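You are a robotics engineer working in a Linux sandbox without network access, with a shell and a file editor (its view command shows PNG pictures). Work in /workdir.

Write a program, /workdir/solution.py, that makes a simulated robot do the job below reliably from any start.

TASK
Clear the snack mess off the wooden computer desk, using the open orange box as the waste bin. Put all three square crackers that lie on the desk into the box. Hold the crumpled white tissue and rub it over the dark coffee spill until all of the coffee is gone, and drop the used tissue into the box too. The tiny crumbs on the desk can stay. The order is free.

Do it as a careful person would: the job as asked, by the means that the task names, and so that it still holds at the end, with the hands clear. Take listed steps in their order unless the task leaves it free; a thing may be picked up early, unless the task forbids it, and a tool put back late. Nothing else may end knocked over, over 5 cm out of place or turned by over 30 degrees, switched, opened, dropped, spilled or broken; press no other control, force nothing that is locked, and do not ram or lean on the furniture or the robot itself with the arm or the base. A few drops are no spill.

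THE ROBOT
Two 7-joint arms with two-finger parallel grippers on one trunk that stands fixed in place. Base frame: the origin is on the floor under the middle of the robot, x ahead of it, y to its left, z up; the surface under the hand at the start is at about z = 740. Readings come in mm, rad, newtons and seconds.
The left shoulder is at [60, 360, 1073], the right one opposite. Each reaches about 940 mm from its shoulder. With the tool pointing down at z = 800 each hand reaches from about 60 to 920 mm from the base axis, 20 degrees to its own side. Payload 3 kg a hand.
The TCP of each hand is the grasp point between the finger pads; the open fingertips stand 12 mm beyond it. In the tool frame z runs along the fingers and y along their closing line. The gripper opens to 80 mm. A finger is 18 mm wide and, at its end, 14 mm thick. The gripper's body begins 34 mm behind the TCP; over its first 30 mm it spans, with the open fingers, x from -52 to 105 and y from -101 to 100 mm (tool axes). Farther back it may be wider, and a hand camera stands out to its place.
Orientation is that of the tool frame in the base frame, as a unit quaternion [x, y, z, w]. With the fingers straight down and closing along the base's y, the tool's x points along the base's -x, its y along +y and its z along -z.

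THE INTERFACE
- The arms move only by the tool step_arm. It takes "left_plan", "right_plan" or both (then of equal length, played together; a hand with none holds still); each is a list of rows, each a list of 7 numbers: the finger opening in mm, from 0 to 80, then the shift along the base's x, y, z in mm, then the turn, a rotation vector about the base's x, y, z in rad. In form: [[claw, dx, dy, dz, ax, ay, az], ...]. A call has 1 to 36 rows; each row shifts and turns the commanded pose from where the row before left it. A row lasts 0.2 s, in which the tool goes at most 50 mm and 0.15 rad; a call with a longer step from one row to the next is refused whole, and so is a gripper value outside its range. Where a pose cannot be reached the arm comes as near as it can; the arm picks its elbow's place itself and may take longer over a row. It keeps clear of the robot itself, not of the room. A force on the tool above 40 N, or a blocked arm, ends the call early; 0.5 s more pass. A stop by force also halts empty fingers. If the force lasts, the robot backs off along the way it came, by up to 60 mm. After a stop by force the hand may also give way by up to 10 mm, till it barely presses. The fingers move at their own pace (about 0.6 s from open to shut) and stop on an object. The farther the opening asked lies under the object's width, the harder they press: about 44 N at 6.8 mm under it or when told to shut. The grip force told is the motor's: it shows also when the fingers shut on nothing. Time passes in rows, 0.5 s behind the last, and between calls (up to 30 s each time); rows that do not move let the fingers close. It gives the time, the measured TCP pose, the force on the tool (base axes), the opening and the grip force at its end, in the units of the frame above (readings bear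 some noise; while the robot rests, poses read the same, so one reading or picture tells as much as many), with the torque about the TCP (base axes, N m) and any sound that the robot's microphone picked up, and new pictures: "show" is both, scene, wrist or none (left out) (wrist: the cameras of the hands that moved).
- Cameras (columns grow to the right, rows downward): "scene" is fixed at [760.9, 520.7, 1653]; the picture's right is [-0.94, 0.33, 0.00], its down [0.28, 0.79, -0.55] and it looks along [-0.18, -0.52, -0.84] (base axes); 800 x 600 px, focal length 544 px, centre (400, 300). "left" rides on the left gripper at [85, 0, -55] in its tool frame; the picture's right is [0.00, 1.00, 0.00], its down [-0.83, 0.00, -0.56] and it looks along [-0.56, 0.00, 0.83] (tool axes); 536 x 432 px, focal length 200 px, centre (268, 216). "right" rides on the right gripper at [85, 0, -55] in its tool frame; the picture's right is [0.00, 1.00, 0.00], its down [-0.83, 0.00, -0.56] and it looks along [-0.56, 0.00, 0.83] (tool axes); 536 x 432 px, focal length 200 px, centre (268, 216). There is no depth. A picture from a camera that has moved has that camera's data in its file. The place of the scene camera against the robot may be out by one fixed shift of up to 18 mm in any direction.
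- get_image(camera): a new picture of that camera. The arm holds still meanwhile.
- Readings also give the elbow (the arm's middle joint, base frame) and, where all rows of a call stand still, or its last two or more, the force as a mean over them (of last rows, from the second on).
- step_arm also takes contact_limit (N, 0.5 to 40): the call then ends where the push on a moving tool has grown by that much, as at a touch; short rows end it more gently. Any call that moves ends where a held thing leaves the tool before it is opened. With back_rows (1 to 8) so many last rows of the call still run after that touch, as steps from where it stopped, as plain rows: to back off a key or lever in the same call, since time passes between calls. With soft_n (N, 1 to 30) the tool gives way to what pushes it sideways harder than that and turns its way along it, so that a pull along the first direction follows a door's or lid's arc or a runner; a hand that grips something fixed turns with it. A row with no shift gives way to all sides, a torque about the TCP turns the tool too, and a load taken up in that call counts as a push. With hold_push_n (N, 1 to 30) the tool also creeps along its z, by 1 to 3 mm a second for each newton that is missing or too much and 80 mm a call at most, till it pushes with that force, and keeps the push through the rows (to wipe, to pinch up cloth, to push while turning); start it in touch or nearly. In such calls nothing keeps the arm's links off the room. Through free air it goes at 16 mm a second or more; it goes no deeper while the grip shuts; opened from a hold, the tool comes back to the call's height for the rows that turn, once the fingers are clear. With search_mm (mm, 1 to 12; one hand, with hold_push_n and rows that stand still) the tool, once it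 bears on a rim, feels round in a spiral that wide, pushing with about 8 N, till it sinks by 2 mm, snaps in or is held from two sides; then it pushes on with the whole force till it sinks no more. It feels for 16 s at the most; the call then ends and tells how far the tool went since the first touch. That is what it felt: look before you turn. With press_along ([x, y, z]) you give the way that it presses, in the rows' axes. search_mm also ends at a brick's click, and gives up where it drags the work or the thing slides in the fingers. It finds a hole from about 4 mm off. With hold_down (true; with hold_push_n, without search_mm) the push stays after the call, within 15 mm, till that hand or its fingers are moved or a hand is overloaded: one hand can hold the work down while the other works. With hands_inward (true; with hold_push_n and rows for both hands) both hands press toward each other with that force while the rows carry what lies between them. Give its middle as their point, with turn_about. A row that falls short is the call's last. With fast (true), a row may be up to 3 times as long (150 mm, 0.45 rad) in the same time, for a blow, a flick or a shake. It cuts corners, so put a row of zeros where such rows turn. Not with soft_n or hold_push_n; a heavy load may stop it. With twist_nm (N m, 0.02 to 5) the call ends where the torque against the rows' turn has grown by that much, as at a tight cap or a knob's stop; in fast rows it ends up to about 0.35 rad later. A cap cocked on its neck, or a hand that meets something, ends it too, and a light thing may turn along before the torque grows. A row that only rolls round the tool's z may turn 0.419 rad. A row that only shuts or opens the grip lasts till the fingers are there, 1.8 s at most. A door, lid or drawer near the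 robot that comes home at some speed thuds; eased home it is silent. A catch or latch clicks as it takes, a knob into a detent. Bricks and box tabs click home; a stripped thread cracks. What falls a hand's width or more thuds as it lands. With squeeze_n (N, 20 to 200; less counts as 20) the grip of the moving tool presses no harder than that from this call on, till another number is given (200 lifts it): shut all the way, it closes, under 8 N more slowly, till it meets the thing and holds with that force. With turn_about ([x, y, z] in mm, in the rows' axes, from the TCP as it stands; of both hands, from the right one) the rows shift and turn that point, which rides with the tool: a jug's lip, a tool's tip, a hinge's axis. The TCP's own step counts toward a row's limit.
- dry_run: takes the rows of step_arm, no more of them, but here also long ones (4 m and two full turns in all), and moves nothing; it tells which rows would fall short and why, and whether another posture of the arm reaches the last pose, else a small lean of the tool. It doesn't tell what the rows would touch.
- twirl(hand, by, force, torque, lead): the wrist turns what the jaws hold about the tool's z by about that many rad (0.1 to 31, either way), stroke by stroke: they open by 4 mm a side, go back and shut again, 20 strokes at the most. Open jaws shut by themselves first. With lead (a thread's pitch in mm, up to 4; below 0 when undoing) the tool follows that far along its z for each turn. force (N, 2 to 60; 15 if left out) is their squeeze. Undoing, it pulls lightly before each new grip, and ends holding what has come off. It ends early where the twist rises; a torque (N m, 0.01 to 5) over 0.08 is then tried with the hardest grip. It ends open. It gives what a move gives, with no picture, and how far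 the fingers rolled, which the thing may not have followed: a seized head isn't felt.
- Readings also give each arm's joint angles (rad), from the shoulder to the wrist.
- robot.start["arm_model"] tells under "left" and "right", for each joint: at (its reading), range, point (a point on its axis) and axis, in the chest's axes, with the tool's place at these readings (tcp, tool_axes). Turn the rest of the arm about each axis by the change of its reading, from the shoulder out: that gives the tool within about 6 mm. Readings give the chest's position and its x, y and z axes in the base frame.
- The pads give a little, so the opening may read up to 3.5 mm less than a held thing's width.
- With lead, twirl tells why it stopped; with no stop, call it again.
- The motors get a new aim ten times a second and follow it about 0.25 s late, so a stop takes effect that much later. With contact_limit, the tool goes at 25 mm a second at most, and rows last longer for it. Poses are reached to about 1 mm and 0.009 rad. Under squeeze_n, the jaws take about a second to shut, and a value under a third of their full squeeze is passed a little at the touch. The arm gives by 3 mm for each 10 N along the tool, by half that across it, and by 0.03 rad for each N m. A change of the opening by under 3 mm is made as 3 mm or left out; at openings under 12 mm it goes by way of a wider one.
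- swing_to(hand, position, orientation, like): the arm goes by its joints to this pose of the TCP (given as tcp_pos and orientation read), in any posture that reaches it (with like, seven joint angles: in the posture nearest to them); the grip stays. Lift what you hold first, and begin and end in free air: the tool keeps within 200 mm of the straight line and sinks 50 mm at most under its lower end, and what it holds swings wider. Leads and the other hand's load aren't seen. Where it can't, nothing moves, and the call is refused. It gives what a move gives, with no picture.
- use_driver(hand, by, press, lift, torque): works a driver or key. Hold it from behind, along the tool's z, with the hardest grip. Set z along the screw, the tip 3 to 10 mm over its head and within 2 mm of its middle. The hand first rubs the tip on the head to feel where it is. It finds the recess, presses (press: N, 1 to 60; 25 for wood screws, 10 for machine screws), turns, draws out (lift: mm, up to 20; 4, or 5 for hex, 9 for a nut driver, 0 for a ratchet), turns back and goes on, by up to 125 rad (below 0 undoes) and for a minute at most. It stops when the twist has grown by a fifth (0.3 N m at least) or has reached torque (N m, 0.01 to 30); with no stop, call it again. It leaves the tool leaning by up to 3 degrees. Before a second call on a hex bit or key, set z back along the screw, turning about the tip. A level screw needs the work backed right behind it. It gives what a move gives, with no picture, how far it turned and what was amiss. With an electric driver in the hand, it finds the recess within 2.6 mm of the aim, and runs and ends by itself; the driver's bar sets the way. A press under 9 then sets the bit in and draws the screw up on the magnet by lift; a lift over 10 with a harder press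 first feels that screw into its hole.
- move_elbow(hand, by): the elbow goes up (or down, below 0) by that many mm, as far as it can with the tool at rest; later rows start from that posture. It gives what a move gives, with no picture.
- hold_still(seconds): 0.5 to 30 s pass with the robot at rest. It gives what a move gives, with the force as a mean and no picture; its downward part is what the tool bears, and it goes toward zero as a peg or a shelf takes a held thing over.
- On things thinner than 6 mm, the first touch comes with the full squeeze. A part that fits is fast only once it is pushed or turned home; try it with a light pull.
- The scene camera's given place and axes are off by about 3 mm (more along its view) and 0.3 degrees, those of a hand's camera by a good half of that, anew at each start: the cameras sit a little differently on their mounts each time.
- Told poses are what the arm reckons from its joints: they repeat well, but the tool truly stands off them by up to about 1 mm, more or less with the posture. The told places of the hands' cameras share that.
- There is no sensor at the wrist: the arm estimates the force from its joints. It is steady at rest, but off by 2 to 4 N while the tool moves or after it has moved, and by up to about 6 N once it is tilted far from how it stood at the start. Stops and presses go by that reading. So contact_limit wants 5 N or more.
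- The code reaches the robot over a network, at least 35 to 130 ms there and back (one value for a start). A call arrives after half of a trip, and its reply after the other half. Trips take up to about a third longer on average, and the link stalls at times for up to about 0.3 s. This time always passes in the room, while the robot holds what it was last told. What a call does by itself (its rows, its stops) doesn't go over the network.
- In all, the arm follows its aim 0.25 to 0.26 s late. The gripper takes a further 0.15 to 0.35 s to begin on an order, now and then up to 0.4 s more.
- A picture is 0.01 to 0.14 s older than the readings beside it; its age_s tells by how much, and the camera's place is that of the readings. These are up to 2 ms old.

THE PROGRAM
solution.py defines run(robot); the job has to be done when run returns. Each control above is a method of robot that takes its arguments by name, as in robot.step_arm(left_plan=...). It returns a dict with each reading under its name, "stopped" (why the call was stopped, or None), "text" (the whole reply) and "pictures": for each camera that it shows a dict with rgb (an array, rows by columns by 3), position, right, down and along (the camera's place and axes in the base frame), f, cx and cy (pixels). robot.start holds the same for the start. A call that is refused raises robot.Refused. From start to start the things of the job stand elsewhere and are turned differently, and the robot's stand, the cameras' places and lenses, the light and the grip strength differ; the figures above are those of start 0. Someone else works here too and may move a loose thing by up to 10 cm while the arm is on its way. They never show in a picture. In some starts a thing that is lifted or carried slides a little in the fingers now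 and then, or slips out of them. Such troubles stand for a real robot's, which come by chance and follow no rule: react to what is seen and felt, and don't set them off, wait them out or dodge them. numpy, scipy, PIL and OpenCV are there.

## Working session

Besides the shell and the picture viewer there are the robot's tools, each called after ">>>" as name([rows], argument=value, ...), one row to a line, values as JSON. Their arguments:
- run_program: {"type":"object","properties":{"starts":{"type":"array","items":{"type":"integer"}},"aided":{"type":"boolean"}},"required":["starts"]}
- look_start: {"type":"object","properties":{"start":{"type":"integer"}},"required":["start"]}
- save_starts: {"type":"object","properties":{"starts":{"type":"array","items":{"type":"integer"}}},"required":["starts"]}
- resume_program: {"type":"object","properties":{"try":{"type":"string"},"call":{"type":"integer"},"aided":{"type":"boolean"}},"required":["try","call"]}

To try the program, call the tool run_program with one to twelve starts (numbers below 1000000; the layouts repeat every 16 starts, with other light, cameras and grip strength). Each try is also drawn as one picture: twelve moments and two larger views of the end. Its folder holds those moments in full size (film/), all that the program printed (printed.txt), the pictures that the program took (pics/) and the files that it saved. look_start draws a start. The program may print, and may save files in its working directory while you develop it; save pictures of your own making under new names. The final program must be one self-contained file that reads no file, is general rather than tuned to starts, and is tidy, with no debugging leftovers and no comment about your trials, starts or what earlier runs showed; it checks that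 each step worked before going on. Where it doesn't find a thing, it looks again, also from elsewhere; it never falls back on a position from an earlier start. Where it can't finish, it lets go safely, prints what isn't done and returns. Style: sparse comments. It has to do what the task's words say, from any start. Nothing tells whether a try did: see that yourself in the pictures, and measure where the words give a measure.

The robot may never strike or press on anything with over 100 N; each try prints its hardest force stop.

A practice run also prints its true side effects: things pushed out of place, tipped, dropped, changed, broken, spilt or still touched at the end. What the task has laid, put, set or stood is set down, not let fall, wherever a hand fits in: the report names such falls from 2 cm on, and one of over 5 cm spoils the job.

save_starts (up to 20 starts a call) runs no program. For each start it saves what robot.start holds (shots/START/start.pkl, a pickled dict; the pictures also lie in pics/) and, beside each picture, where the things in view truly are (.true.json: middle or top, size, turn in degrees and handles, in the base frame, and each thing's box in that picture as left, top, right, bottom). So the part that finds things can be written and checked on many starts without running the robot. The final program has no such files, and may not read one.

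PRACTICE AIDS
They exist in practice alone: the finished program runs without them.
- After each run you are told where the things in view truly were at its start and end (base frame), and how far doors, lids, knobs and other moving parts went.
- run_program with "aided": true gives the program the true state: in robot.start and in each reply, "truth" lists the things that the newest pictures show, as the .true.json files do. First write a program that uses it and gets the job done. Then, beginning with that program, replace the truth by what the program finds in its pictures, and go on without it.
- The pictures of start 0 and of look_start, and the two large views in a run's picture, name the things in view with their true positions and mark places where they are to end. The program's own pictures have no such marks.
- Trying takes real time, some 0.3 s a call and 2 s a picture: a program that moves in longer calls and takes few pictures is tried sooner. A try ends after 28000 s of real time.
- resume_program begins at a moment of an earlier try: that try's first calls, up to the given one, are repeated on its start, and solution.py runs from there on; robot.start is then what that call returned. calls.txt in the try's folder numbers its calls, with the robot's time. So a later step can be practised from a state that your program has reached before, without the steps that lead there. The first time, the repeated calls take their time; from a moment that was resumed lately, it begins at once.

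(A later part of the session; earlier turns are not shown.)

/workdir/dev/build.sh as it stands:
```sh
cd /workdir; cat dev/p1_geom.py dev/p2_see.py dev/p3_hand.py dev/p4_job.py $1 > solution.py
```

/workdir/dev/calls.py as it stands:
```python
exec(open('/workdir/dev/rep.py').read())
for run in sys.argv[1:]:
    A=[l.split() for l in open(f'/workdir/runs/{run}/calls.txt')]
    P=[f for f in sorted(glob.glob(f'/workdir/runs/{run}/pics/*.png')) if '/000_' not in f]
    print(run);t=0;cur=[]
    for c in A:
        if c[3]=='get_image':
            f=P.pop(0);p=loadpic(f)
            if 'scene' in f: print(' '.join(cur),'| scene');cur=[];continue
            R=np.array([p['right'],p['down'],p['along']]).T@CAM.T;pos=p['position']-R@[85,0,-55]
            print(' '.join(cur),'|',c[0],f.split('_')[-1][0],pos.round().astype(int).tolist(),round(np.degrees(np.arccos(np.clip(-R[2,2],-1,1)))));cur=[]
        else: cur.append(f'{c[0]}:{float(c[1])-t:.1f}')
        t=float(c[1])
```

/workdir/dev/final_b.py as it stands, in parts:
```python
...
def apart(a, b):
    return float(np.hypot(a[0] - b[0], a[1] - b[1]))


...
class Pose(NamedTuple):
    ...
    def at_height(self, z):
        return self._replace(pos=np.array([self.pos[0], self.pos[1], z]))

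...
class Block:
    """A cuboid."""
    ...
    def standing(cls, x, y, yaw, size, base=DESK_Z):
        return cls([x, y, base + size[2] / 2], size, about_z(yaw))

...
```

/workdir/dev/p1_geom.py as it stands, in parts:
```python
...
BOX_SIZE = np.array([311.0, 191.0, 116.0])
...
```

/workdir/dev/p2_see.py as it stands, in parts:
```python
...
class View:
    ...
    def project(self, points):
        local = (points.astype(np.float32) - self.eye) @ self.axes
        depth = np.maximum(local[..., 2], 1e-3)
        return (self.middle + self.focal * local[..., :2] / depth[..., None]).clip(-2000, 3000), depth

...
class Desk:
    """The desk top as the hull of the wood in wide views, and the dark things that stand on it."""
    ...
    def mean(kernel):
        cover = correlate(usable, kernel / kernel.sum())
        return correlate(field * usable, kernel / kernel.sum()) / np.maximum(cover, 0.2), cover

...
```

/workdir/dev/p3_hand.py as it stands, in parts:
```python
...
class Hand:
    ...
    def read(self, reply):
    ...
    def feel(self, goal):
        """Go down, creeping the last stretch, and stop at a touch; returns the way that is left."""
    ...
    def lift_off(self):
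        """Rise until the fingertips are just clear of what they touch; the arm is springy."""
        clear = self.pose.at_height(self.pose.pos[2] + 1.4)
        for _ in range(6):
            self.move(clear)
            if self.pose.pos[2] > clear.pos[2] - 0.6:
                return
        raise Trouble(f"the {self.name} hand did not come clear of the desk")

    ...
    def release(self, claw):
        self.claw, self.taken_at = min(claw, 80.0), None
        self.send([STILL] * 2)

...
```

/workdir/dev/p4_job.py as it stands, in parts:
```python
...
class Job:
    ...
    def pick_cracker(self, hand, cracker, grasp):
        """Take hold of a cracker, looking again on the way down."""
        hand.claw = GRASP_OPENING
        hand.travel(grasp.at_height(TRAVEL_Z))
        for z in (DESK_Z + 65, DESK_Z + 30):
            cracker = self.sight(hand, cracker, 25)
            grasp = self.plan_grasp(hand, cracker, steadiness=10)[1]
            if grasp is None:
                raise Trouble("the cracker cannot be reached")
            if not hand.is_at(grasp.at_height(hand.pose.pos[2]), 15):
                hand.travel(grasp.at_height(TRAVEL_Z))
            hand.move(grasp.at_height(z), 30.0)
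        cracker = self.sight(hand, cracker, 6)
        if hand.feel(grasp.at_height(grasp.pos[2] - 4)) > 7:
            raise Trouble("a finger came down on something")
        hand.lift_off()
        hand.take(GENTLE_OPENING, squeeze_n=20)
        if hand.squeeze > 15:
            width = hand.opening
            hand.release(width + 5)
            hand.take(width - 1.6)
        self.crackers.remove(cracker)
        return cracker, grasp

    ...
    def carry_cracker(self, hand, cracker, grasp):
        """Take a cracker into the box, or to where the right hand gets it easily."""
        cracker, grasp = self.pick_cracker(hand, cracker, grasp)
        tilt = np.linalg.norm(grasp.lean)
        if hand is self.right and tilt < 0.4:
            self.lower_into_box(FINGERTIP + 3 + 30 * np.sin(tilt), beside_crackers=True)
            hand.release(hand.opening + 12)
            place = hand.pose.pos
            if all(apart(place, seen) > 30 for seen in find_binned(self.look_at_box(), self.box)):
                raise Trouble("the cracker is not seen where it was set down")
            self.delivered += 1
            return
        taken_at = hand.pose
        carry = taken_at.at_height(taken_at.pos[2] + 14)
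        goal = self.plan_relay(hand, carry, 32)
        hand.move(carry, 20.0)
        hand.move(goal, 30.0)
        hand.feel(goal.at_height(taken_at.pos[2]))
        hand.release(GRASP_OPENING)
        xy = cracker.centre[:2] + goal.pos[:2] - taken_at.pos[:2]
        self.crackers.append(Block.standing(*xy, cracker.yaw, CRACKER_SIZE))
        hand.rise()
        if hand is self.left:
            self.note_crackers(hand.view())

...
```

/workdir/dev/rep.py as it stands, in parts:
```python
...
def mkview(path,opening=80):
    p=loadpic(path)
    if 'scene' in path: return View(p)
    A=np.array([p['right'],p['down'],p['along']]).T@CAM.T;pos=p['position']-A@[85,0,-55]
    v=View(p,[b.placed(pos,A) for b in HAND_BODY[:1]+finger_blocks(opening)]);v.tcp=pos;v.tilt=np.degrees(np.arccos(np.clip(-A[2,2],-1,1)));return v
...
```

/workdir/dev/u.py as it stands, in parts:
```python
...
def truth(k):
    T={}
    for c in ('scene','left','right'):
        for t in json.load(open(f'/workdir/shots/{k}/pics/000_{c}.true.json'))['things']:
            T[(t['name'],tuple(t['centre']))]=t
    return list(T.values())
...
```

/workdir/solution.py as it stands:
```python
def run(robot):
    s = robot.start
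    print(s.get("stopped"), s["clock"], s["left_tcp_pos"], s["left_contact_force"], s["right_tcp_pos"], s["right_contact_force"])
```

```bash
cd /workdir && python3 dev/calls.py 027_start225 | head -26 | cut -c1-150;  python3 dev/calls.py 027_start227 | sed -n '11,60p' | cut -c1-150
```

```text
027_start225
1:1.7 2:3.0 | 3 r [786, -163, 992] 0
4:3.1 5:1.8 | 6 l [670, 219, 1019] 0
7:4.3 | 8 l [823, 19, 894] 25
9:2.1 | 10 l [821, 25, 804] 25
11:1.5 | 12 l [822, 25, 768] 25
13:1.5 | 14 l [821, 26, 808] 25
15:6.9 16:0.7 17:2.0 18:0.8 19:1.5 20:4.6 21:1.0 22:1.7 | 23 l [694, 66, 895] 25
24:3.7 25:3.2 | 26 r [693, 64, 896] 0
27:2.0 | 28 r [698, 66, 806] 0
29:1.6 | 30 r [699, 67, 769] 0
31:5.4 32:0.8 33:1.8 34:1.7 35:2.8 | 36 r [782, -163, 991] 1
37:2.2 38:1.3 39:9.7 40:1.3 41:1.5 42:1.3 | 43 r [782, -164, 991] 0
44:3.8 45:3.8 | 46 l [695, -10, 895] 20
47:2.0 | 48 l [690, -7, 804] 20
49:1.7 | 50 l [690, -8, 769] 20
51:5.6 52:0.7 53:2.1 54:0.8 55:1.0 56:4.4 57:1.3 58:1.6 | 59 l [694, 51, 895] 20
60:4.8 61:2.8 | 62 r [692, 45, 896] 10
63:2.0 | 64 r [692, 46, 805] 10
65:1.6 | 66 r [693, 45, 770] 10
67:5.2 68:0.7 69:1.8 70:1.6 71:1.7 | 72 r [782, -163, 993] 0
73:5.5 74:1.3 75:9.5 76:1.4 77:1.3 78:1.2 | 79 r [782, -164, 990] 0
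80:3.5 81:6.1 | 82 l [882, 120, 895] 30
83:2.0 | 84 l [883, 121, 804] 30
85:1.7 | 86 l [881, 121, 769] 30
87:5.4 88:0.7 89:1.8 90:1.0 91:2.1 92:4.5 93:1.4 94:1.3 | 95 l [695, 65, 894] 31
32:1.7 | 33 l [858, 122, 769] 25
34:5.2 35:0.8 36:1.8 37:1.0 38:2.0 39:4.6 40:1.1 41:1.6 | 42 l [680, 65, 894] 24
43:3.2 44:3.9 | 45 r [681, 64, 896] 5
46:2.8 | 47 r [681, 65, 804] 5
48:1.7 | 49 r [683, 63, 771] 5
50:5.9 51:0.8 52:1.8 53:1.5 54:2.2 | 55 r [813, -210, 990] 0
56:5.6 57:1.2 58:9.6 59:1.4 60:1.4 61:1.2 | 62 r [814, -212, 991] 1
63:6.0 64:3.6 | 65 l [791, 34, 896] 20
66:2.9 | 67 l [790, 32, 804] 20
68:1.7 | 69 l [790, 32, 844] 20
70:1.6 | 71 l [790, 32, 883] 20
72:1.5 73:1.1 74:2.9 75:3.0 | 76 r [737, 77, 896] 10
77:2.0 | 78 r [738, 79, 805] 10
79:1.8 | 80 r [739, 77, 770] 10
81:5.7 82:0.8 83:2.0 84:1.6 85:1.2 86:1.6 87:2.2 | 88 r [812, -212, 992] 0
89:5.6 90:1.2 91:9.1 92:1.4 93:2.1 94:1.2 | 95 r [815, -212, 991] 0
 | 96 r [815, -212, 991] 0
97:5.5 98:1.9 | 99 l [715, 332, 925] 0
100:1.5 | 101 l [716, 331, 784] 1
102:4.6 103:1.2 104:5.8 105:1.6 106:1.2 107:3.2 | 108 r [729, 131, 897] 11
109:1.0 | 110 r [725, 134, 895] 11
111:4.2 112:2.0 113:1.3 114:4.7 115:7.8 116:3.6 117:1.5 118:2.3 119:3.2 | 120 r [725, 134, 895] 11
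121:3.2 122:2.2 123:1.2 124:4.2 125:7.8 126:7.8 127:7.7 128:5.4 129:1.6 130:1.8 131:4.2 | 132 r [726, 132, 897] 11
133:3.4 134:2.0 135:1.1 136:4.2 137:7.8 138:7.8 139:1.0 140:1.6 141:2.7 142:3.2 | 143 r [724, 134, 896] 11
144:2.5 | 145 r [813, -211, 992] 0
146:2.4 147:2.4 148:1.5 149:1.8 150:1.6 | 151 l [695, 64, 925] 0
152:3.3 153:3.0 | 154 r [703, 78, 925] 0
155:1.6 | 156 r [703, 79, 786] 0
157:5.0 158:1.2 159:5.8 160:1.7 161:1.2 162:3.1 | 163 r [816, -213, 991] 0
164:1.0 165:1.3 166:8.5 167:1.6 168:2.6 169:1.0 | 170 r [814, -211, 991] 0
```

>>> resume_program(try="027_start225", call=15)

```text
start 225: the program ran to its end; ended at 26 s after 0 calls; force stops 0; side effects: none; picture: runs/033_start225/film.png
truly, at the start (base frame, mm): cracker middle [690.0, -15.0, 744.0], turned -113.0 degrees; shoe box middle [782.0, -165.0, 798.0], turned 1.0 degrees; cracker middle [825.0, 25.0, 744.0], turned -47.0 degrees; cracker middle [888.0, 119.0, 744.0], turned 80.0 degrees; crumpled tissue middle [766.0, 332.0, 745.0], its own corners [[649.0, 301.0, 742.0], [825.0, 228.0, 741.0], [885.0, 364.0, 740.0], [706.0, 436.0, 747.0]], 98% lying open
truly, at the end (base frame, mm): cracker middle [690.0, -15.0, 744.0], turned -113.0 degrees; shoe box middle [782.0, -165.0, 798.0], turned 1.0 degrees; cracker middle [825.0, 25.0, 744.0], turned -47.0 degrees; cracker middle [888.0, 119.0, 744.0], turned 80.0 degrees; crumpled tissue middle [766.0, 332.0, 745.0], its own corners [[649.0, 301.0, 742.0], [825.0, 228.0, 741.0], [885.0, 364.0, 740.0], [706.0, 436.0, 747.0]], 98% lying open; tied charging lead middle [1136.0, -50.0, 751.0], turned 86.0 degrees; monitor middle [1109.0, 188.0, 943.0], turned -88.0 degrees; black vape middle [984.0, 372.0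, 784.0], turned -10.0 degrees; white laptop lid middle [795.0, -490.0, 754.0], turned to -0.0 degrees (shut 0.0, open 110.0); small grey cup middle [1145.0, -200.0, 765.0], turned 0.0 degrees; white laptop middle [800.0, -490.0, 745.0], turned 180.0 degrees; monitor cord middle [1227.0, -36.0, 767.0]
truly, parts that move: white laptop lid turns from 0 (shut) to 110 (open) degrees: -0 at the start, -0 to -0 on the way, -0 at the end
stopped in row 22 (left hand): the force on the tool changed by as much as was asked; the commanded pose now lies on the row's line, as far along as the tool got 26.4 [822.4, 25.4, 755.0] [0.3, -0.7, 1.5] [520.3, -399.6, 1019.8] [-0.4, 0.4, 0.1]
```

>>> resume_program(try="027_start227", call=50)

```text
start 227: the program ran to its end; ended at 101 s after 0 calls; force stops 1, the hardest at 40 N; side effects: none; picture: runs/034_start227/film.png
truly, at the start (base frame, mm): cracker middle [623.0, -31.0, 744.0], turned -56.0 degrees; shoe box middle [814.0, -212.0, 798.0], turned 87.0 degrees; cracker middle [793.0, 28.0, 744.0], turned 131.0 degrees; cracker middle [858.0, 122.0, 744.0], turned -86.0 degrees; crumpled tissue middle [716.0, 332.0, 745.0], its own corners [[599.0, 301.0, 742.0], [775.0, 228.0, 741.0], [835.0, 364.0, 740.0], [656.0, 436.0, 747.0]], 98% lying open
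truly, at the end (base frame, mm): cracker middle [790.0, -248.0, 748.0], turned 87.0 degrees; shoe box middle [814.0, -212.0, 798.0], turned 87.0 degrees; cracker middle [793.0, 28.0, 744.0], turned 131.0 degrees; cracker middle [680.0, 64.0, 744.0], turned -86.0 degrees; crumpled tissue middle [716.0, 332.0, 745.0], its own corners [[599.0, 301.0, 742.0], [775.0, 228.0, 741.0], [835.0, 364.0, 740.0], [656.0, 436.0, 747.0]], 98% lying open; monitor power key middle [1042.0, -83.0, 806.0], slid to -0.0 (shut 0.0, open 2.0); black vape middle [934.0, 372.0, 784.0], turned -10.0 degrees; tied charging lead middle [1086.0, -50.0, 751.0], turned 86.0 degrees; monitor middle [1059.0, 188.0, 943.0], turned -88.0 degrees
truly, parts that move: monitor power key slides from 0 (shut) to 2 (open) mm: -0 at the start, -0 to -0 on the way, -0 at the end; white laptop lid turns from 0 (shut) to 110 (open) degrees: -0 at the start, -0 to -0 on the way, -0 at the end; black laptop power key slides from 0 (shut) to 2 (open) mm: -0 at the start, -0 to -0 on the way, -0 at the end
stopped in row 22 (right hand): the force on the tool changed by as much as was asked; the commanded pose now lies on the row's line, as far along as the tool got 101.4 [520.4, 399.0, 1020.9] [-0.2, 0.8, 0.9] [683.2, 64.0, 752.9] [-1.7, -0.5, -0.3]
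```

>>> resume_program(try="027_start225", call=20)

```text
start 225: the program ran to its end; ended at 36 s after 0 calls; force stops 0; side effects: cracker is still touched; picture: runs/035_start225/film.png
truly, at the start (base frame, mm): cracker middle [690.0, -15.0, 744.0], turned -113.0 degrees; shoe box middle [782.0, -165.0, 798.0], turned 1.0 degrees; cracker middle [825.0, 25.0, 744.0], turned -47.0 degrees; cracker middle [888.0, 119.0, 744.0], turned 80.0 degrees; crumpled tissue middle [766.0, 332.0, 745.0], its own corners [[649.0, 301.0, 742.0], [825.0, 228.0, 741.0], [885.0, 364.0, 740.0], [706.0, 436.0, 747.0]], 98% lying open
truly, at the end (base frame, mm): cracker middle [690.0, -15.0, 744.0], turned -113.0 degrees; shoe box middle [782.0, -165.0, 798.0], turned 1.0 degrees; cracker middle [696.0, 63.0, 744.0], turned -53.0 degrees; cracker middle [888.0, 119.0, 744.0], turned 80.0 degrees; crumpled tissue middle [766.0, 332.0, 745.0], its own corners [[649.0, 301.0, 742.0], [825.0, 228.0, 741.0], [885.0, 364.0, 740.0], [706.0, 436.0, 747.0]], 98% lying open; white laptop lid middle [795.0, -490.0, 754.0], turned to -0.0 degrees (shut 0.0, open 110.0); white laptop middle [800.0, -490.0, 745.0], turned 180.0 degrees; black vape middle [984.0, 372.0, 784.0], turned -10.0 degrees
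truly, parts that move: white laptop lid turns from 0 (shut) to 110 (open) degrees: -0 at the start, -0 to -0 on the way, -0 at the end
None 36.0 [694.3, 65.1, 756.2] [0.1, 0.6, 4.3] [520.3, -399.6, 1019.8] [-0.6, 0.4, -0.3]
```

>>> resume_program(try="027_start227", call=39)

```text
start 227: the program ran to its end; ended at 81 s after 0 calls; force stops 0; side effects: cracker is still touched; picture: runs/036_start227/film.png
truly, at the start (base frame, mm): cracker middle [623.0, -31.0, 744.0], turned -56.0 degrees; shoe box middle [814.0, -212.0, 798.0], turned 87.0 degrees; cracker middle [793.0, 28.0, 744.0], turned 131.0 degrees; cracker middle [858.0, 122.0, 744.0], turned -86.0 degrees; crumpled tissue middle [716.0, 332.0, 745.0], its own corners [[599.0, 301.0, 742.0], [775.0, 228.0, 741.0], [835.0, 364.0, 740.0], [656.0, 436.0, 747.0]], 98% lying open
truly, at the end (base frame, mm): cracker middle [790.0, -248.0, 748.0], turned 87.0 degrees; shoe box middle [814.0, -212.0, 798.0], turned 87.0 degrees; cracker middle [793.0, 28.0, 744.0], turned 131.0 degrees; cracker middle [680.0, 64.0, 744.0], turned -86.0 degrees; crumpled tissue middle [716.0, 332.0, 745.0], its own corners [[599.0, 301.0, 742.0], [775.0, 228.0, 741.0], [835.0, 364.0, 740.0], [656.0, 436.0, 747.0]], 98% lying open; white laptop lid middle [745.0, -490.0, 754.0], turned to -0.0 degrees (shut 0.0, open 110.0); white laptop middle [750.0, -490.0, 745.0], turned 180.0 degrees; monitor power key middle [1042.0, -83.0, 806.0], slid to -0.0 (shut 0.0, open 2.0); black vape middle [934.0, 372.0, 784.0], turned -10.0 degrees; tied charging lead middle [1086.0, -50.0, 751.0], turned 86.0 degrees; monitor middle [1059.0, 188.0, 943.0], turned -88.0 degrees
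truly, parts that move: monitor power key slides from 0 (shut) to 2 (open) mm: -0 at the start, -0 to -0 on the way, -0 at the end; white laptop lid turns from 0 (shut) to 110 (open) degrees: -0 at the start, -0 to -0 on the way, -0 at the end; black laptop power key slides from 0 (shut) to 2 (open) mm: -0 at the start, -0 to -0 on the way, -0 at the end
None 80.8 [680.7, 63.9, 755.9] [-0.5, -0.4, 3.2] [519.9, -398.8, 1019.2] [-2.1, -0.1, 0.8]
```

>>> resume_program(try="027_start227", call=49)

```text
start 227: the program ran to its end; ended at 96 s after 0 calls; force stops 1, the hardest at 40 N; side effects: none; picture: runs/037_start227/film.png
truly, at the start (base frame, mm): cracker middle [623.0, -31.0, 744.0], turned -56.0 degrees; shoe box middle [814.0, -212.0, 798.0], turned 87.0 degrees; cracker middle [793.0, 28.0, 744.0], turned 131.0 degrees; cracker middle [858.0, 122.0, 744.0], turned -86.0 degrees; crumpled tissue middle [716.0, 332.0, 745.0], its own corners [[599.0, 301.0, 742.0], [775.0, 228.0, 741.0], [835.0, 364.0, 740.0], [656.0, 436.0, 747.0]], 98% lying open
truly, at the end (base frame, mm): cracker middle [790.0, -248.0, 748.0], turned 87.0 degrees; shoe box middle [814.0, -212.0, 798.0], turned 87.0 degrees; cracker middle [793.0, 28.0, 744.0], turned 131.0 degrees; cracker middle [680.0, 64.0, 744.0], turned -86.0 degrees; crumpled tissue middle [716.0, 332.0, 745.0], its own corners [[599.0, 301.0, 742.0], [775.0, 228.0, 741.0], [835.0, 364.0, 740.0], [656.0, 436.0, 747.0]], 98% lying open; black vape middle [934.0, 372.0, 784.0], turned -10.0 degrees; tied charging lead middle [1086.0, -50.0, 751.0], turned 86.0 degrees; monitor middle [1059.0, 188.0, 943.0], turned -88.0 degrees
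truly, parts that move: white laptop lid turns from 0 (shut) to 110 (open) degrees: -0 at the start, -0 to -0 on the way, -0 at the end
None 95.5 [520.2, 399.3, 1020.8] [-0.5, 1.0, 0.6] [682.8, 62.8, 770.4] [-1.3, 0.2, 0.1]
```

>>> resume_program(try="027_start225", call=31)

```text
start 225: the program ran to its end; ended at 55 s after 0 calls; force stops 1, the hardest at 40 N; side effects: none; picture: runs/038_start225/film.png
truly, at the start (base frame, mm): cracker middle [690.0, -15.0, 744.0], turned -113.0 degrees; shoe box middle [782.0, -165.0, 798.0], turned 1.0 degrees; cracker middle [825.0, 25.0, 744.0], turned -47.0 degrees; cracker middle [888.0, 119.0, 744.0], turned 80.0 degrees; crumpled tissue middle [766.0, 332.0, 745.0], its own corners [[649.0, 301.0, 742.0], [825.0, 228.0, 741.0], [885.0, 364.0, 740.0], [706.0, 436.0, 747.0]], 98% lying open
truly, at the end (base frame, mm): cracker middle [690.0, -15.0, 744.0], turned -113.0 degrees; shoe box middle [782.0, -165.0, 798.0], turned 1.0 degrees; cracker middle [697.0, 63.0, 744.0], turned -54.0 degrees; cracker middle [888.0, 119.0, 744.0], turned 80.0 degrees; crumpled tissue middle [766.0, 332.0, 745.0], its own corners [[649.0, 301.0, 742.0], [825.0, 228.0, 741.0], [885.0, 364.0, 740.0], [706.0, 436.0, 747.0]], 98% lying open
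truly, parts that move: white laptop lid turns from 0 (shut) to 110 (open) degrees: -0 at the start, -0 to -0 on the way, -0 at the end
stopped in row 22 (right hand): the force on the tool changed by as much as was asked; the commanded pose now lies on the row's line, as far along as the tool got 55.0 [520.1, 400.2, 1019.9] [-0.8, 0.5, -0.3] [699.1, 66.2, 752.6] [-0.8, 0.8, 1.8]
```

>>> resume_program(try="027_start227", call=40)

```text
start 227: the program ran to its end; ended at 82 s after 0 calls; force stops 1, the hardest at 40 N; side effects: none; picture: runs/039_start227/film.png
truly, at the start (base frame, mm): cracker middle [623.0, -31.0, 744.0], turned -56.0 degrees; shoe box middle [814.0, -212.0, 798.0], turned 87.0 degrees; cracker middle [793.0, 28.0, 744.0], turned 131.0 degrees; cracker middle [858.0, 122.0, 744.0], turned -86.0 degrees; crumpled tissue middle [716.0, 332.0, 745.0], its own corners [[599.0, 301.0, 742.0], [775.0, 228.0, 741.0], [835.0, 364.0, 740.0], [656.0, 436.0, 747.0]], 98% lying open
truly, at the end (base frame, mm): cracker middle [790.0, -248.0, 748.0], turned 87.0 degrees; shoe box middle [814.0, -212.0, 798.0], turned 87.0 degrees; cracker middle [793.0, 28.0, 744.0], turned 131.0 degrees; cracker middle [680.0, 64.0, 744.0], turned -86.0 degrees; crumpled tissue middle [716.0, 332.0, 745.0], its own corners [[599.0, 301.0, 742.0], [775.0, 228.0, 741.0], [835.0, 364.0, 740.0], [656.0, 436.0, 747.0]], 98% lying open; white laptop lid middle [745.0, -490.0, 754.0], turned to -0.0 degrees (shut 0.0, open 110.0); white laptop middle [750.0, -490.0, 745.0], turned 180.0 degrees; black vape middle [934.0, 372.0, 784.0], turned -10.0 degrees; tied charging lead middle [1086.0, -50.0, 751.0], turned 86.0 degrees; monitor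 middle [1059.0, 188.0, 943.0], turned -88.0 degrees
truly, parts that move: white laptop lid turns from 0 (shut) to 110 (open) degrees: -0 at the start, -0 to -0 on the way, -0 at the end
stopped in row 1 (left hand): the force on the tool passed its limit at 40 N (the readings are from after the stop); the commanded pose is now the measured one 81.9 [680.0, 64.5, 755.0] [1.0, -0.7, 2.0] [519.7, -399.0, 1019.2] [-2.1, -0.2, 0.7]
```

>>> resume_program(try="027_start225", call=21)

```text
start 225: the program ran to its end; ended at 37 s after 0 calls; force stops 1, the hardest at 40 N; side effects: none; picture: runs/040_start225/film.png
truly, at the start (base frame, mm): cracker middle [690.0, -15.0, 744.0], turned -113.0 degrees; shoe box middle [782.0, -165.0, 798.0], turned 1.0 degrees; cracker middle [825.0, 25.0, 744.0], turned -47.0 degrees; cracker middle [888.0, 119.0, 744.0], turned 80.0 degrees; crumpled tissue middle [766.0, 332.0, 745.0], its own corners [[649.0, 301.0, 742.0], [825.0, 228.0, 741.0], [885.0, 364.0, 740.0], [706.0, 436.0, 747.0]], 98% lying open
truly, at the end (base frame, mm): cracker middle [690.0, -15.0, 744.0], turned -113.0 degrees; shoe box middle [782.0, -165.0, 798.0], turned 1.0 degrees; cracker middle [697.0, 63.0, 744.0], turned -54.0 degrees; cracker middle [888.0, 119.0, 744.0], turned 80.0 degrees; crumpled tissue middle [766.0, 332.0, 745.0], its own corners [[649.0, 301.0, 742.0], [825.0, 228.0, 741.0], [885.0, 364.0, 740.0], [706.0, 436.0, 747.0]], 98% lying open; white laptop lid middle [795.0, -490.0, 754.0], turned to -0.0 degrees (shut 0.0, open 110.0); white laptop middle [800.0, -490.0, 745.0], turned 180.0 degrees; black vape middle [984.0, 372.0, 784.0], turned -10.0 degrees
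truly, parts that move: white laptop lid turns from 0 (shut) to 110 (open) degrees: -0 at the start, -0 to -0 on the way, -0 at the end
stopped in row 1 (left hand): the force on the tool passed its limit at 40 N (the readings are from after the stop); the commanded pose is now the measured one 37.0 [694.4, 66.0, 755.1] [0.4, 0.2, 0.8] [520.2, -399.6, 1019.9] [-0.4, 0.3, -0.8]
```

```bash
cd /workdir && python3 - <<'EOF'
def sub(path,a,b):
    s=open(path).read(); assert s.count(a)==1,(path,a,s.count(a)); open(path,'w').write(s.replace(a,b))
sub('dev/p4_job.py',"""            hand.release(hand.opening + 12)
""","""            hand.lift_off()
            hand.release(hand.opening + 12)
""")
sub('dev/p4_job.py',"""        hand.feel(goal.at_height(taken_at.pos[2]))
""","""        hand.feel(goal.at_height(taken_at.pos[2]))
        hand.lift_off()
""")
sub('dev/p3_hand.py','"""Rise until the fingertips are just clear of what they touch; the arm is springy."""','"""Rise until the hand no longer presses on what it touches; the arm is springy."""')
EOF
sh dev/build.sh && cp solution.py dev/final_c.py && diff dev/final_b.py solution.py; python3 dev/ends2.py $(ls runs | grep 027_) | tr '\n' ' '
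```

```text
646c646
<         """Rise until the fingertips are just clear of what they touch; the arm is springy."""
---
>         """Rise until the hand no longer presses on what it touches; the arm is springy."""
999a1000
>             hand.lift_off()
1011a1013
>         hand.lift_off()
027_start220 passes 3 027_start221 passes 3 027_start222 passes 3 027_start223 passes 3 027_start224 passes 3 027_start225 passes 3 027_start226 passes 3 027_start227 passes 3 027_start229 passes 3 027_start231 passes 3 027_start234 passes 3 027_start235 passes 3 
```

View /tmp/a.png

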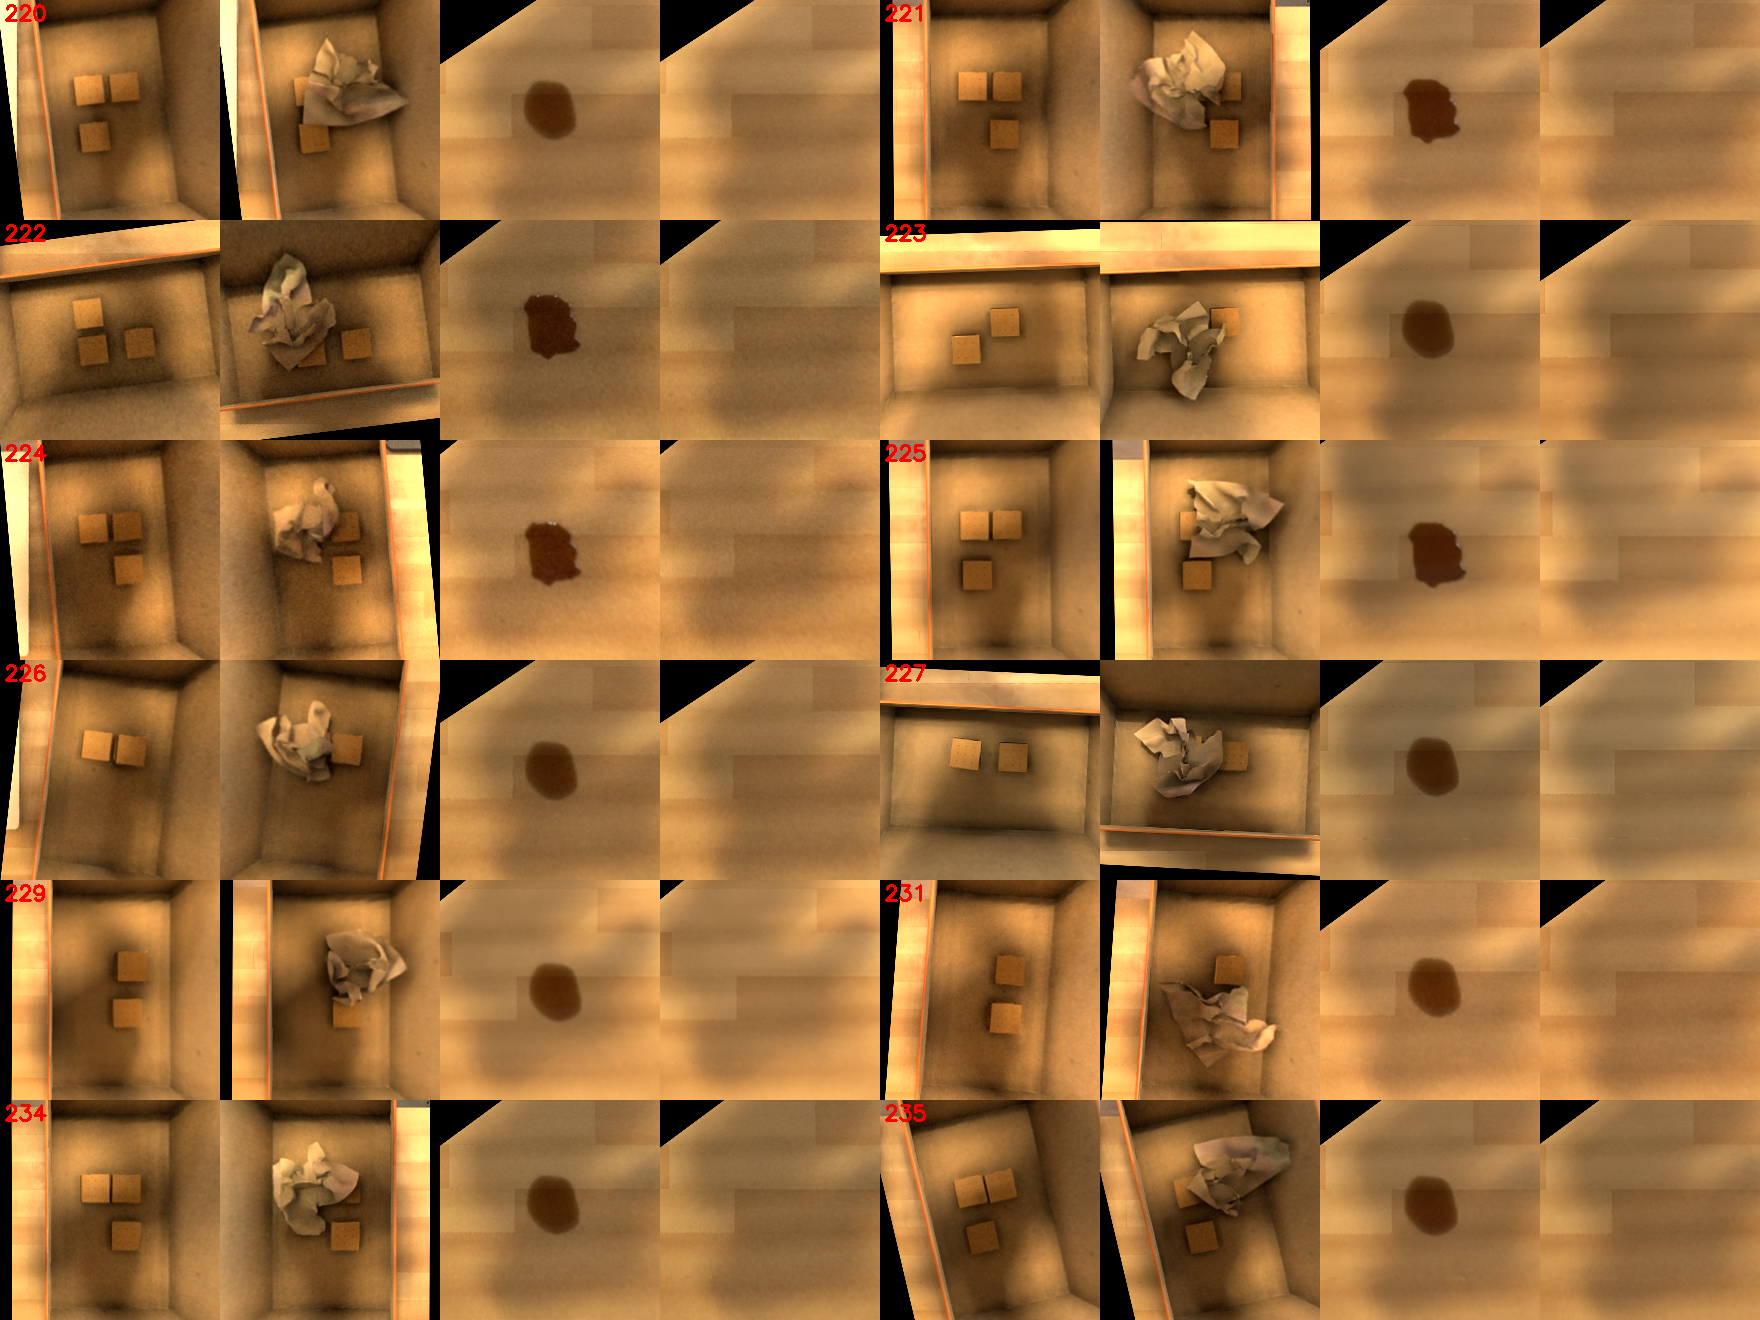

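View /workdir/runs/027_start235/film.png

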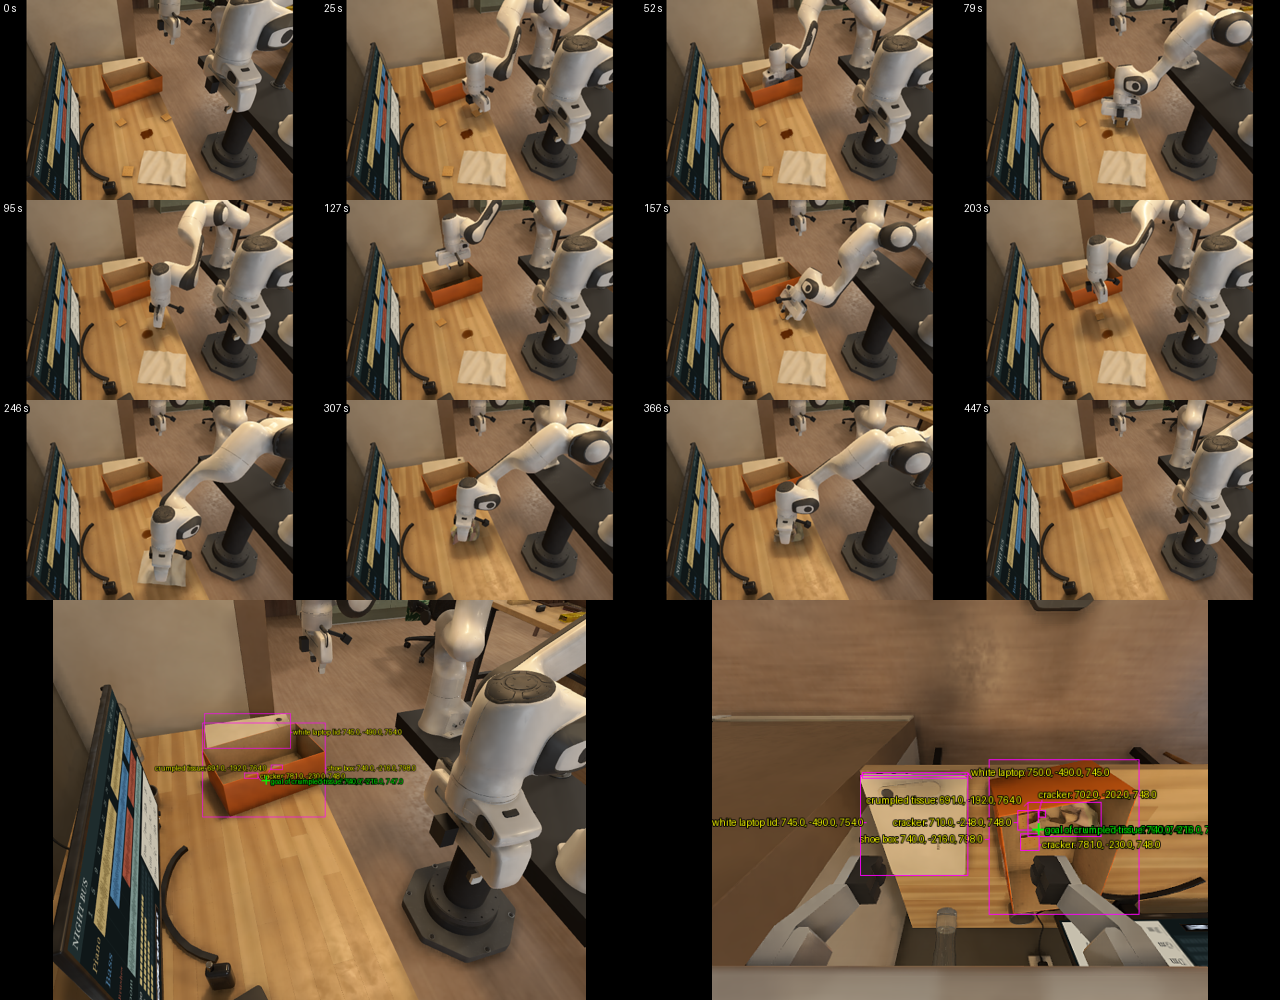

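```bash
cd /workdir && cat > dev/t12.py <<'EOF'
exec(open('/workdir/dev/rep.py').read())
from multiprocessing import Pool
def one(run):
    k=int(run.split('start')[1])%16;b=[t for t in truth(k) if 'box' in t['name']][0]
    box=Block.standing(*b['centre'][:2],np.radians(b['yaw']),BOX_SIZE)
    w=sorted(glob.glob(f'/workdir/runs/{run}/pics/*_left.png'))[1]
    desk=Desk([mkview(w)]+[mkview(f'/workdir/runs/{run}/pics/000_{c}.png') for c in('left','right')],box)
    out=[];T=[];used=False
    for f in sorted(glob.glob(f'/workdir/runs/{run}/pics/*.png'))[3:]:
        if 'scene' in f: continue
        v=mkview(f,60)
        if abs(v.tilt-11.46)<1 and abs(v.tcp[2]-896)<5 and 'right' in f and out: used=True
        low=abs(v.tcp[2]-785)<4;high=abs(v.tcp[2]-926)<5
        if not(low or high): continue
        p=(find_used_tissue if used else find_clean_tissue)(v,desk,box)
        out.append(('U' if used else 'C')+('l' if low else 'h')+f.split('_')[-1][0]+('--' if p is None else '%.0f/%d'%(apart(p.mean(0),v.tcp),len(p)*4/1000)))
        if '235' in run and used:
            im=cv2.imread(f)
            if p is not None:
                px,_=v.project(np.c_[p,np.full(len(p),750)]);cv2.polylines(im,[cv2.convexHull(px.astype(np.int32))],True,(0,255,0))
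            T.append(im)
    if T: cv2.imwrite('/tmp/a.png',cv2.resize(np.hstack(T),None,fx=.7,fy=.7))
    return run+' '+' '.join(out)
cv2.setNumThreads(1)
print('\n'.join(Pool(2).map(one,[r.split('/')[-1] for r in sorted(glob.glob('/workdir/runs/019_*')+glob.glob('/workdir/runs/027_*'))])))
EOF
python3 dev/t12.py
```

```text
019_start208 Chl3/27 Cll13/21 Uhl12/13 Uhr5/12 Ulr19/11
019_start209 Chl1/28 Cll13/23 Uhl12/12 Uhr4/15 Ulr8/14
019_start210 Chl1/28 Cll11/23 Uhl10/11 Uhr17/14 Uhr1/14 Ulr27/11
019_start211 Chl3/27 Cll14/21 Uhl11/10 Uhr11/9 Ulr21/9
019_start212 Chl1/28 Cll11/22 Uhl3/11 Uhr2/12 Ulr13/10
019_start213 Chl1/27 Cll13/21 Uhl18/13 Uhr20/17 Uhr10/12 Ulr26/10
019_start214 Chl5/27 Cll15/20 Uhl22/9 Uhr10/16 Ulr32/14
019_start215 Chl3/27 Cll15/21 Uhl14/8 Uhr6/7 Ulr21/9
019_start216 Chl2/28 Cll13/22 Uhl3/13 Uhr2/14 Ulr13/10
019_start217 Chl2/27 Cll13/22 Uhl4/13 Uhr5/9 Ulr13/12
019_start218 Chl1/28 Cll13/22 Uhl21/15 Uhr5/19 Ulr27/14
019_start219 Chl1/27 Cll12/22 Uhl6/12 Uhr4/13 Ulr12/10
027_start220 Chl1/27 Cll13/20 Uhl19/9 Uhr16/10 Uhr4/11 Ulr21/11
027_start221 Chl2/28 Cll13/22 Uhl11/5 Uhr14/7 Ulr22/5
027_start222 Chl1/27 Cll14/21 Uhl14/13 Uhr21/16 Uhr1/18 Ulr4/19
027_start223 Chl1/27 Cll12/21 Uhl11/17 Uhr6/15 Ulr25/14
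027_start224 Chl2/28 Cll12/22 Uhl20/11 Uhr6/11 Ulr34/8
027_start225 Chl2/28 Cll13/23 Uhl26/14 Uhr9/18 Ulr31/12
027_start226 Chl2/28 Cll11/23 Uhl8/13 Uhr1/13 Ulr24/6
027_start227 Chl1/27 Cll13/22 Uhl16/12 Uhr6/13 Ulr26/12
027_start229 Chl5/27 Cll16/20 Uhl9/15 Uhr3/15 Ulr11/11
027_start231 Chl2/27 Cll13/21 Uhl31/12 Uhr13/17 Ulr25/13
027_start234 Chl1/27 Cll14/21 Uhl7/12 Uhr6/13 Ulr22/10
027_start235 Chl1/27 Cll13/21 Uhl4/12 Uhr5/15 Ulr40/11 Uhr29/15 Uhr4/15 Ulr23/14
```

View /tmp/a.png

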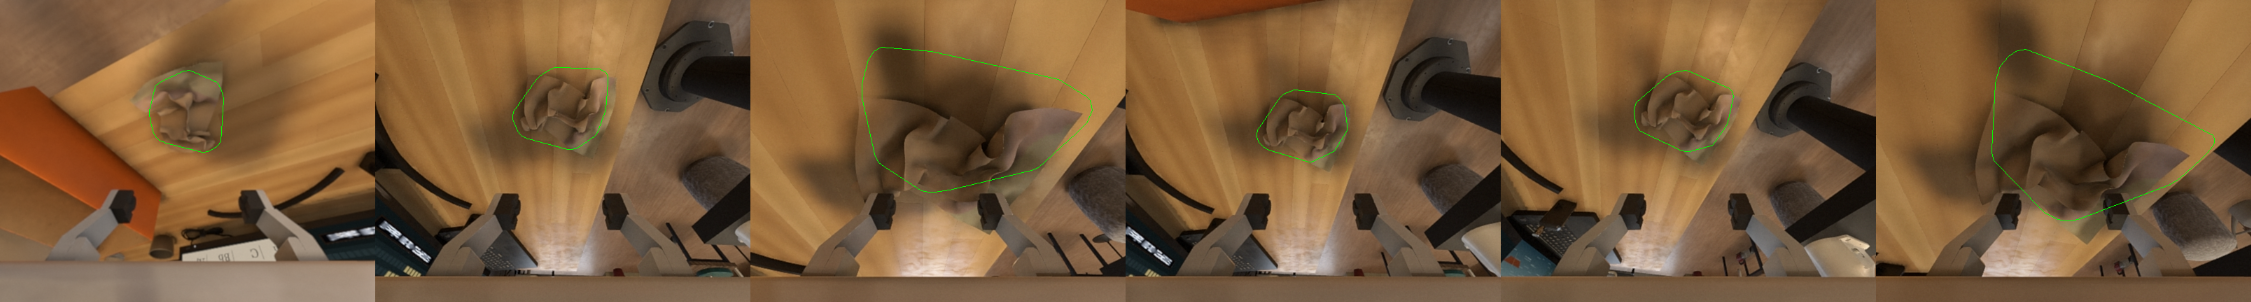

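```bash
cd /workdir && grep -n "pinch_tissue" -A45 dev/p4_job.py | sed -n 1,140p; cmp solution.py dev/final_c.py && echo same
```

```text
363:    def pinch_tissue(self, hand):
364-        """Pinch up the tissue, looking again on the way down."""
365-        self.make_room(hand)
366-        hand.claw = PINCH_OPENING
367-        for _ in range(4):
368-            pinch = self.plan_pinch(hand)[1]
369-            if pinch is None:
370-                self.tissue = None
371-                raise Trouble("the tissue cannot be reached")
372-            hand.travel(pinch.at_height(TRAVEL_Z + 30))
373-            self.tissue = self.find_tissue(hand.view(), self.desk, self.box)
374-            if self.tissue is None:
375-                raise Trouble("the tissue is not where it was")
376-            if apart(self.tissue.mean(axis=0), pinch.pos) < 15:
377-                break
378-        hand.move(pinch.at_height(DESK_Z + 45))
379-        self.tissue = self.find_tissue(hand.view(), self.desk, self.box)
380-        if self.tissue is not None and apart(self.tissue.mean(axis=0), pinch.pos) > 35:
381-            raise Trouble("the tissue has moved")
382-        self.tissue, self.find_tissue = None, find_used_tissue
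383-        hand.feel(pinch.at_height(pinch.pos[2] - 5))
384-        hand.play([STILL] * 3, hold_push_n=4, press_along=DOWN)
385-        hand.take(0.0, hold_push_n=4, press_along=DOWN, squeeze_n=200)
386-        hand.rise()
387-
388-    def rub(self, points, turn):
389-        """Rub the held tissue over an area, crosswise to the turn before."""
390-        hand, margin = self.left, min(12 + 5 * turn, 22)
391-        low, high = points.min(axis=0) - margin, points.max(axis=0) + margin
392-        centre, corners = (low + high) / 2, list(itertools.product(*zip(low, high)))
393-        options = [((tilt / 0.2) ** 2 + abs(yaw - hand.pose.yaw) / 2,
394-                    Pose(np.array([*centre, touch_height(tilt) + 1]), yaw, tilt * unit(hand.azimuth(centre))))
395-                   for yaw in hand.yaws(centre, hand.pose.yaw, np.pi / 6) for tilt in (0, 0.1, 0.2, 0.3, 0.4)]
396-        pose = cheapest(options, lambda p: max(self.risk(hand, p.over(corner)) for corner in corners))[1]
397-        if pose is None:
398-            self.film = self.film[:0]
399-            raise Trouble("the spill cannot be reached")
400-        self.make_room(hand)
401-        hand.travel(pose.at_height(DESK_Z + 35))
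402-        hand.feel(pose.at_height(pose.pos[2] - 5))
403-        stopped = hand.play(zigzag(hand.pose.pos[:2], low, high, turn % 2), hold_push_n=6, press_along=DOWN)
404-        on_desk = hand.pose.pos[2] < pose.pos[2] + 8
405-        hand.rise()
406-        return on_desk and not stopped
407-
408-    def wipe(self):
--
419:            self.pinch_tissue(self.left)
420-        if not self.spill_views:
421-            self.spill_views.append(self.look_at_spill())
422-            closer = find_coffee(self.spill_views[0], self.desk, self.box)
423-            self.coffee = self.coffee if closer is None else closer
424-            self.spill_views[0] = self.look_at_spill()
425-        if not self.rub(np.vstack([self.coffee, self.film]), len(self.spill_views) - 1):
426-            return None
427-        view, centre = self.look_at_spill(), self.coffee.mean(axis=0)
428-        self.film = find_film(view, self.spill_views[0], centre, self.desk, self.box)
429-        taken_up = find_film(self.spill_views[-1], view, centre, self.desk, self.box)
430-        self.spill_views.append(view)
431-        clean = len(self.film) + len(taken_up) == 0 and find_coffee(view, self.desk, self.box) is None
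432-        return True if clean else None
433-
434-    def lay_tissue_down(self):
435-        hand = self.left
436-        self.make_room(hand)
437-        start = hand.within_reach(Pose(np.array([self.desk.front + 130, 200, DESK_Z + 16]), hand.pose.yaw))
438-        hand.travel(self.plan_relay(hand, start, 80).at_height(DESK_Z + 20))
439-        hand.release(80.0)
440-        hand.rise(TRAVEL_Z + 30)
441-        self.tissue = self.find_tissue(hand.view(), self.desk, self.box)
442-
443-    def bin_tissue(self):
444-        """Bring the used tissue one step on toward the box."""
445-        self.coffee = None
446-        if self.creases_before is None:
447-            self.creases_before = crumpled_area(self.look_at_box(), self.box)
448-        if self.left.holding:
449-            self.lay_tissue_down()
450-        if self.tissue is None:
451-            self.tissue = self.search(self.find_tissue)
452-        if self.tissue is None:
453-            return crumpled_area(self.look_at_box(), self.box) > self.creases_before + 1500
454-        if self.plan_pinch(self.right)[0] > self.plan_pinch(self.left)[0] + 6:
455:            self.pinch_tissue(self.left)
456-            return None
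457:        self.pinch_tissue(self.right)
458-        self.right.rise(LOOK_Z)
459-        self.lower_into_box(45.0, beside_crackers=False)
460-        self.right.release(80.0)
461-        self.right.rise(LOOK_Z)
462-        return True if crumpled_area(self.look_at_box(), self.box) > self.creases_before + 1500 else None
463-
464-    def finish(self):
465-        self.free_hands()
466-        for hand in (self.left, self.right):
467-            hand.travel(hand.rest)
468-        return True
469-
470-
471-def run(robot):
472-    job = Job(robot)
473-    crackers = coffee = tissue = False
474-    if job.attempt(job.survey, 3):
475-        crackers = job.attempt(job.clear_crackers, 24)
476-        coffee = job.attempt(job.wipe, 8)
477-        tissue = job.attempt(job.bin_tissue, 8)
478-        if not crackers:
479-            job.misses.clear()
480-            crackers = job.attempt(job.clear_crackers, 8)
481-    job.attempt(job.finish, 2)
482-    for done, what in ((crackers, "not all three crackers were seen in the box"),
483-                       (coffee, "the coffee was not seen to be gone"),
484-                       (tissue, "the tissue was not seen in the box")):
485-        if not done:
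486-            print(f"Not done: {what}.")
same
```

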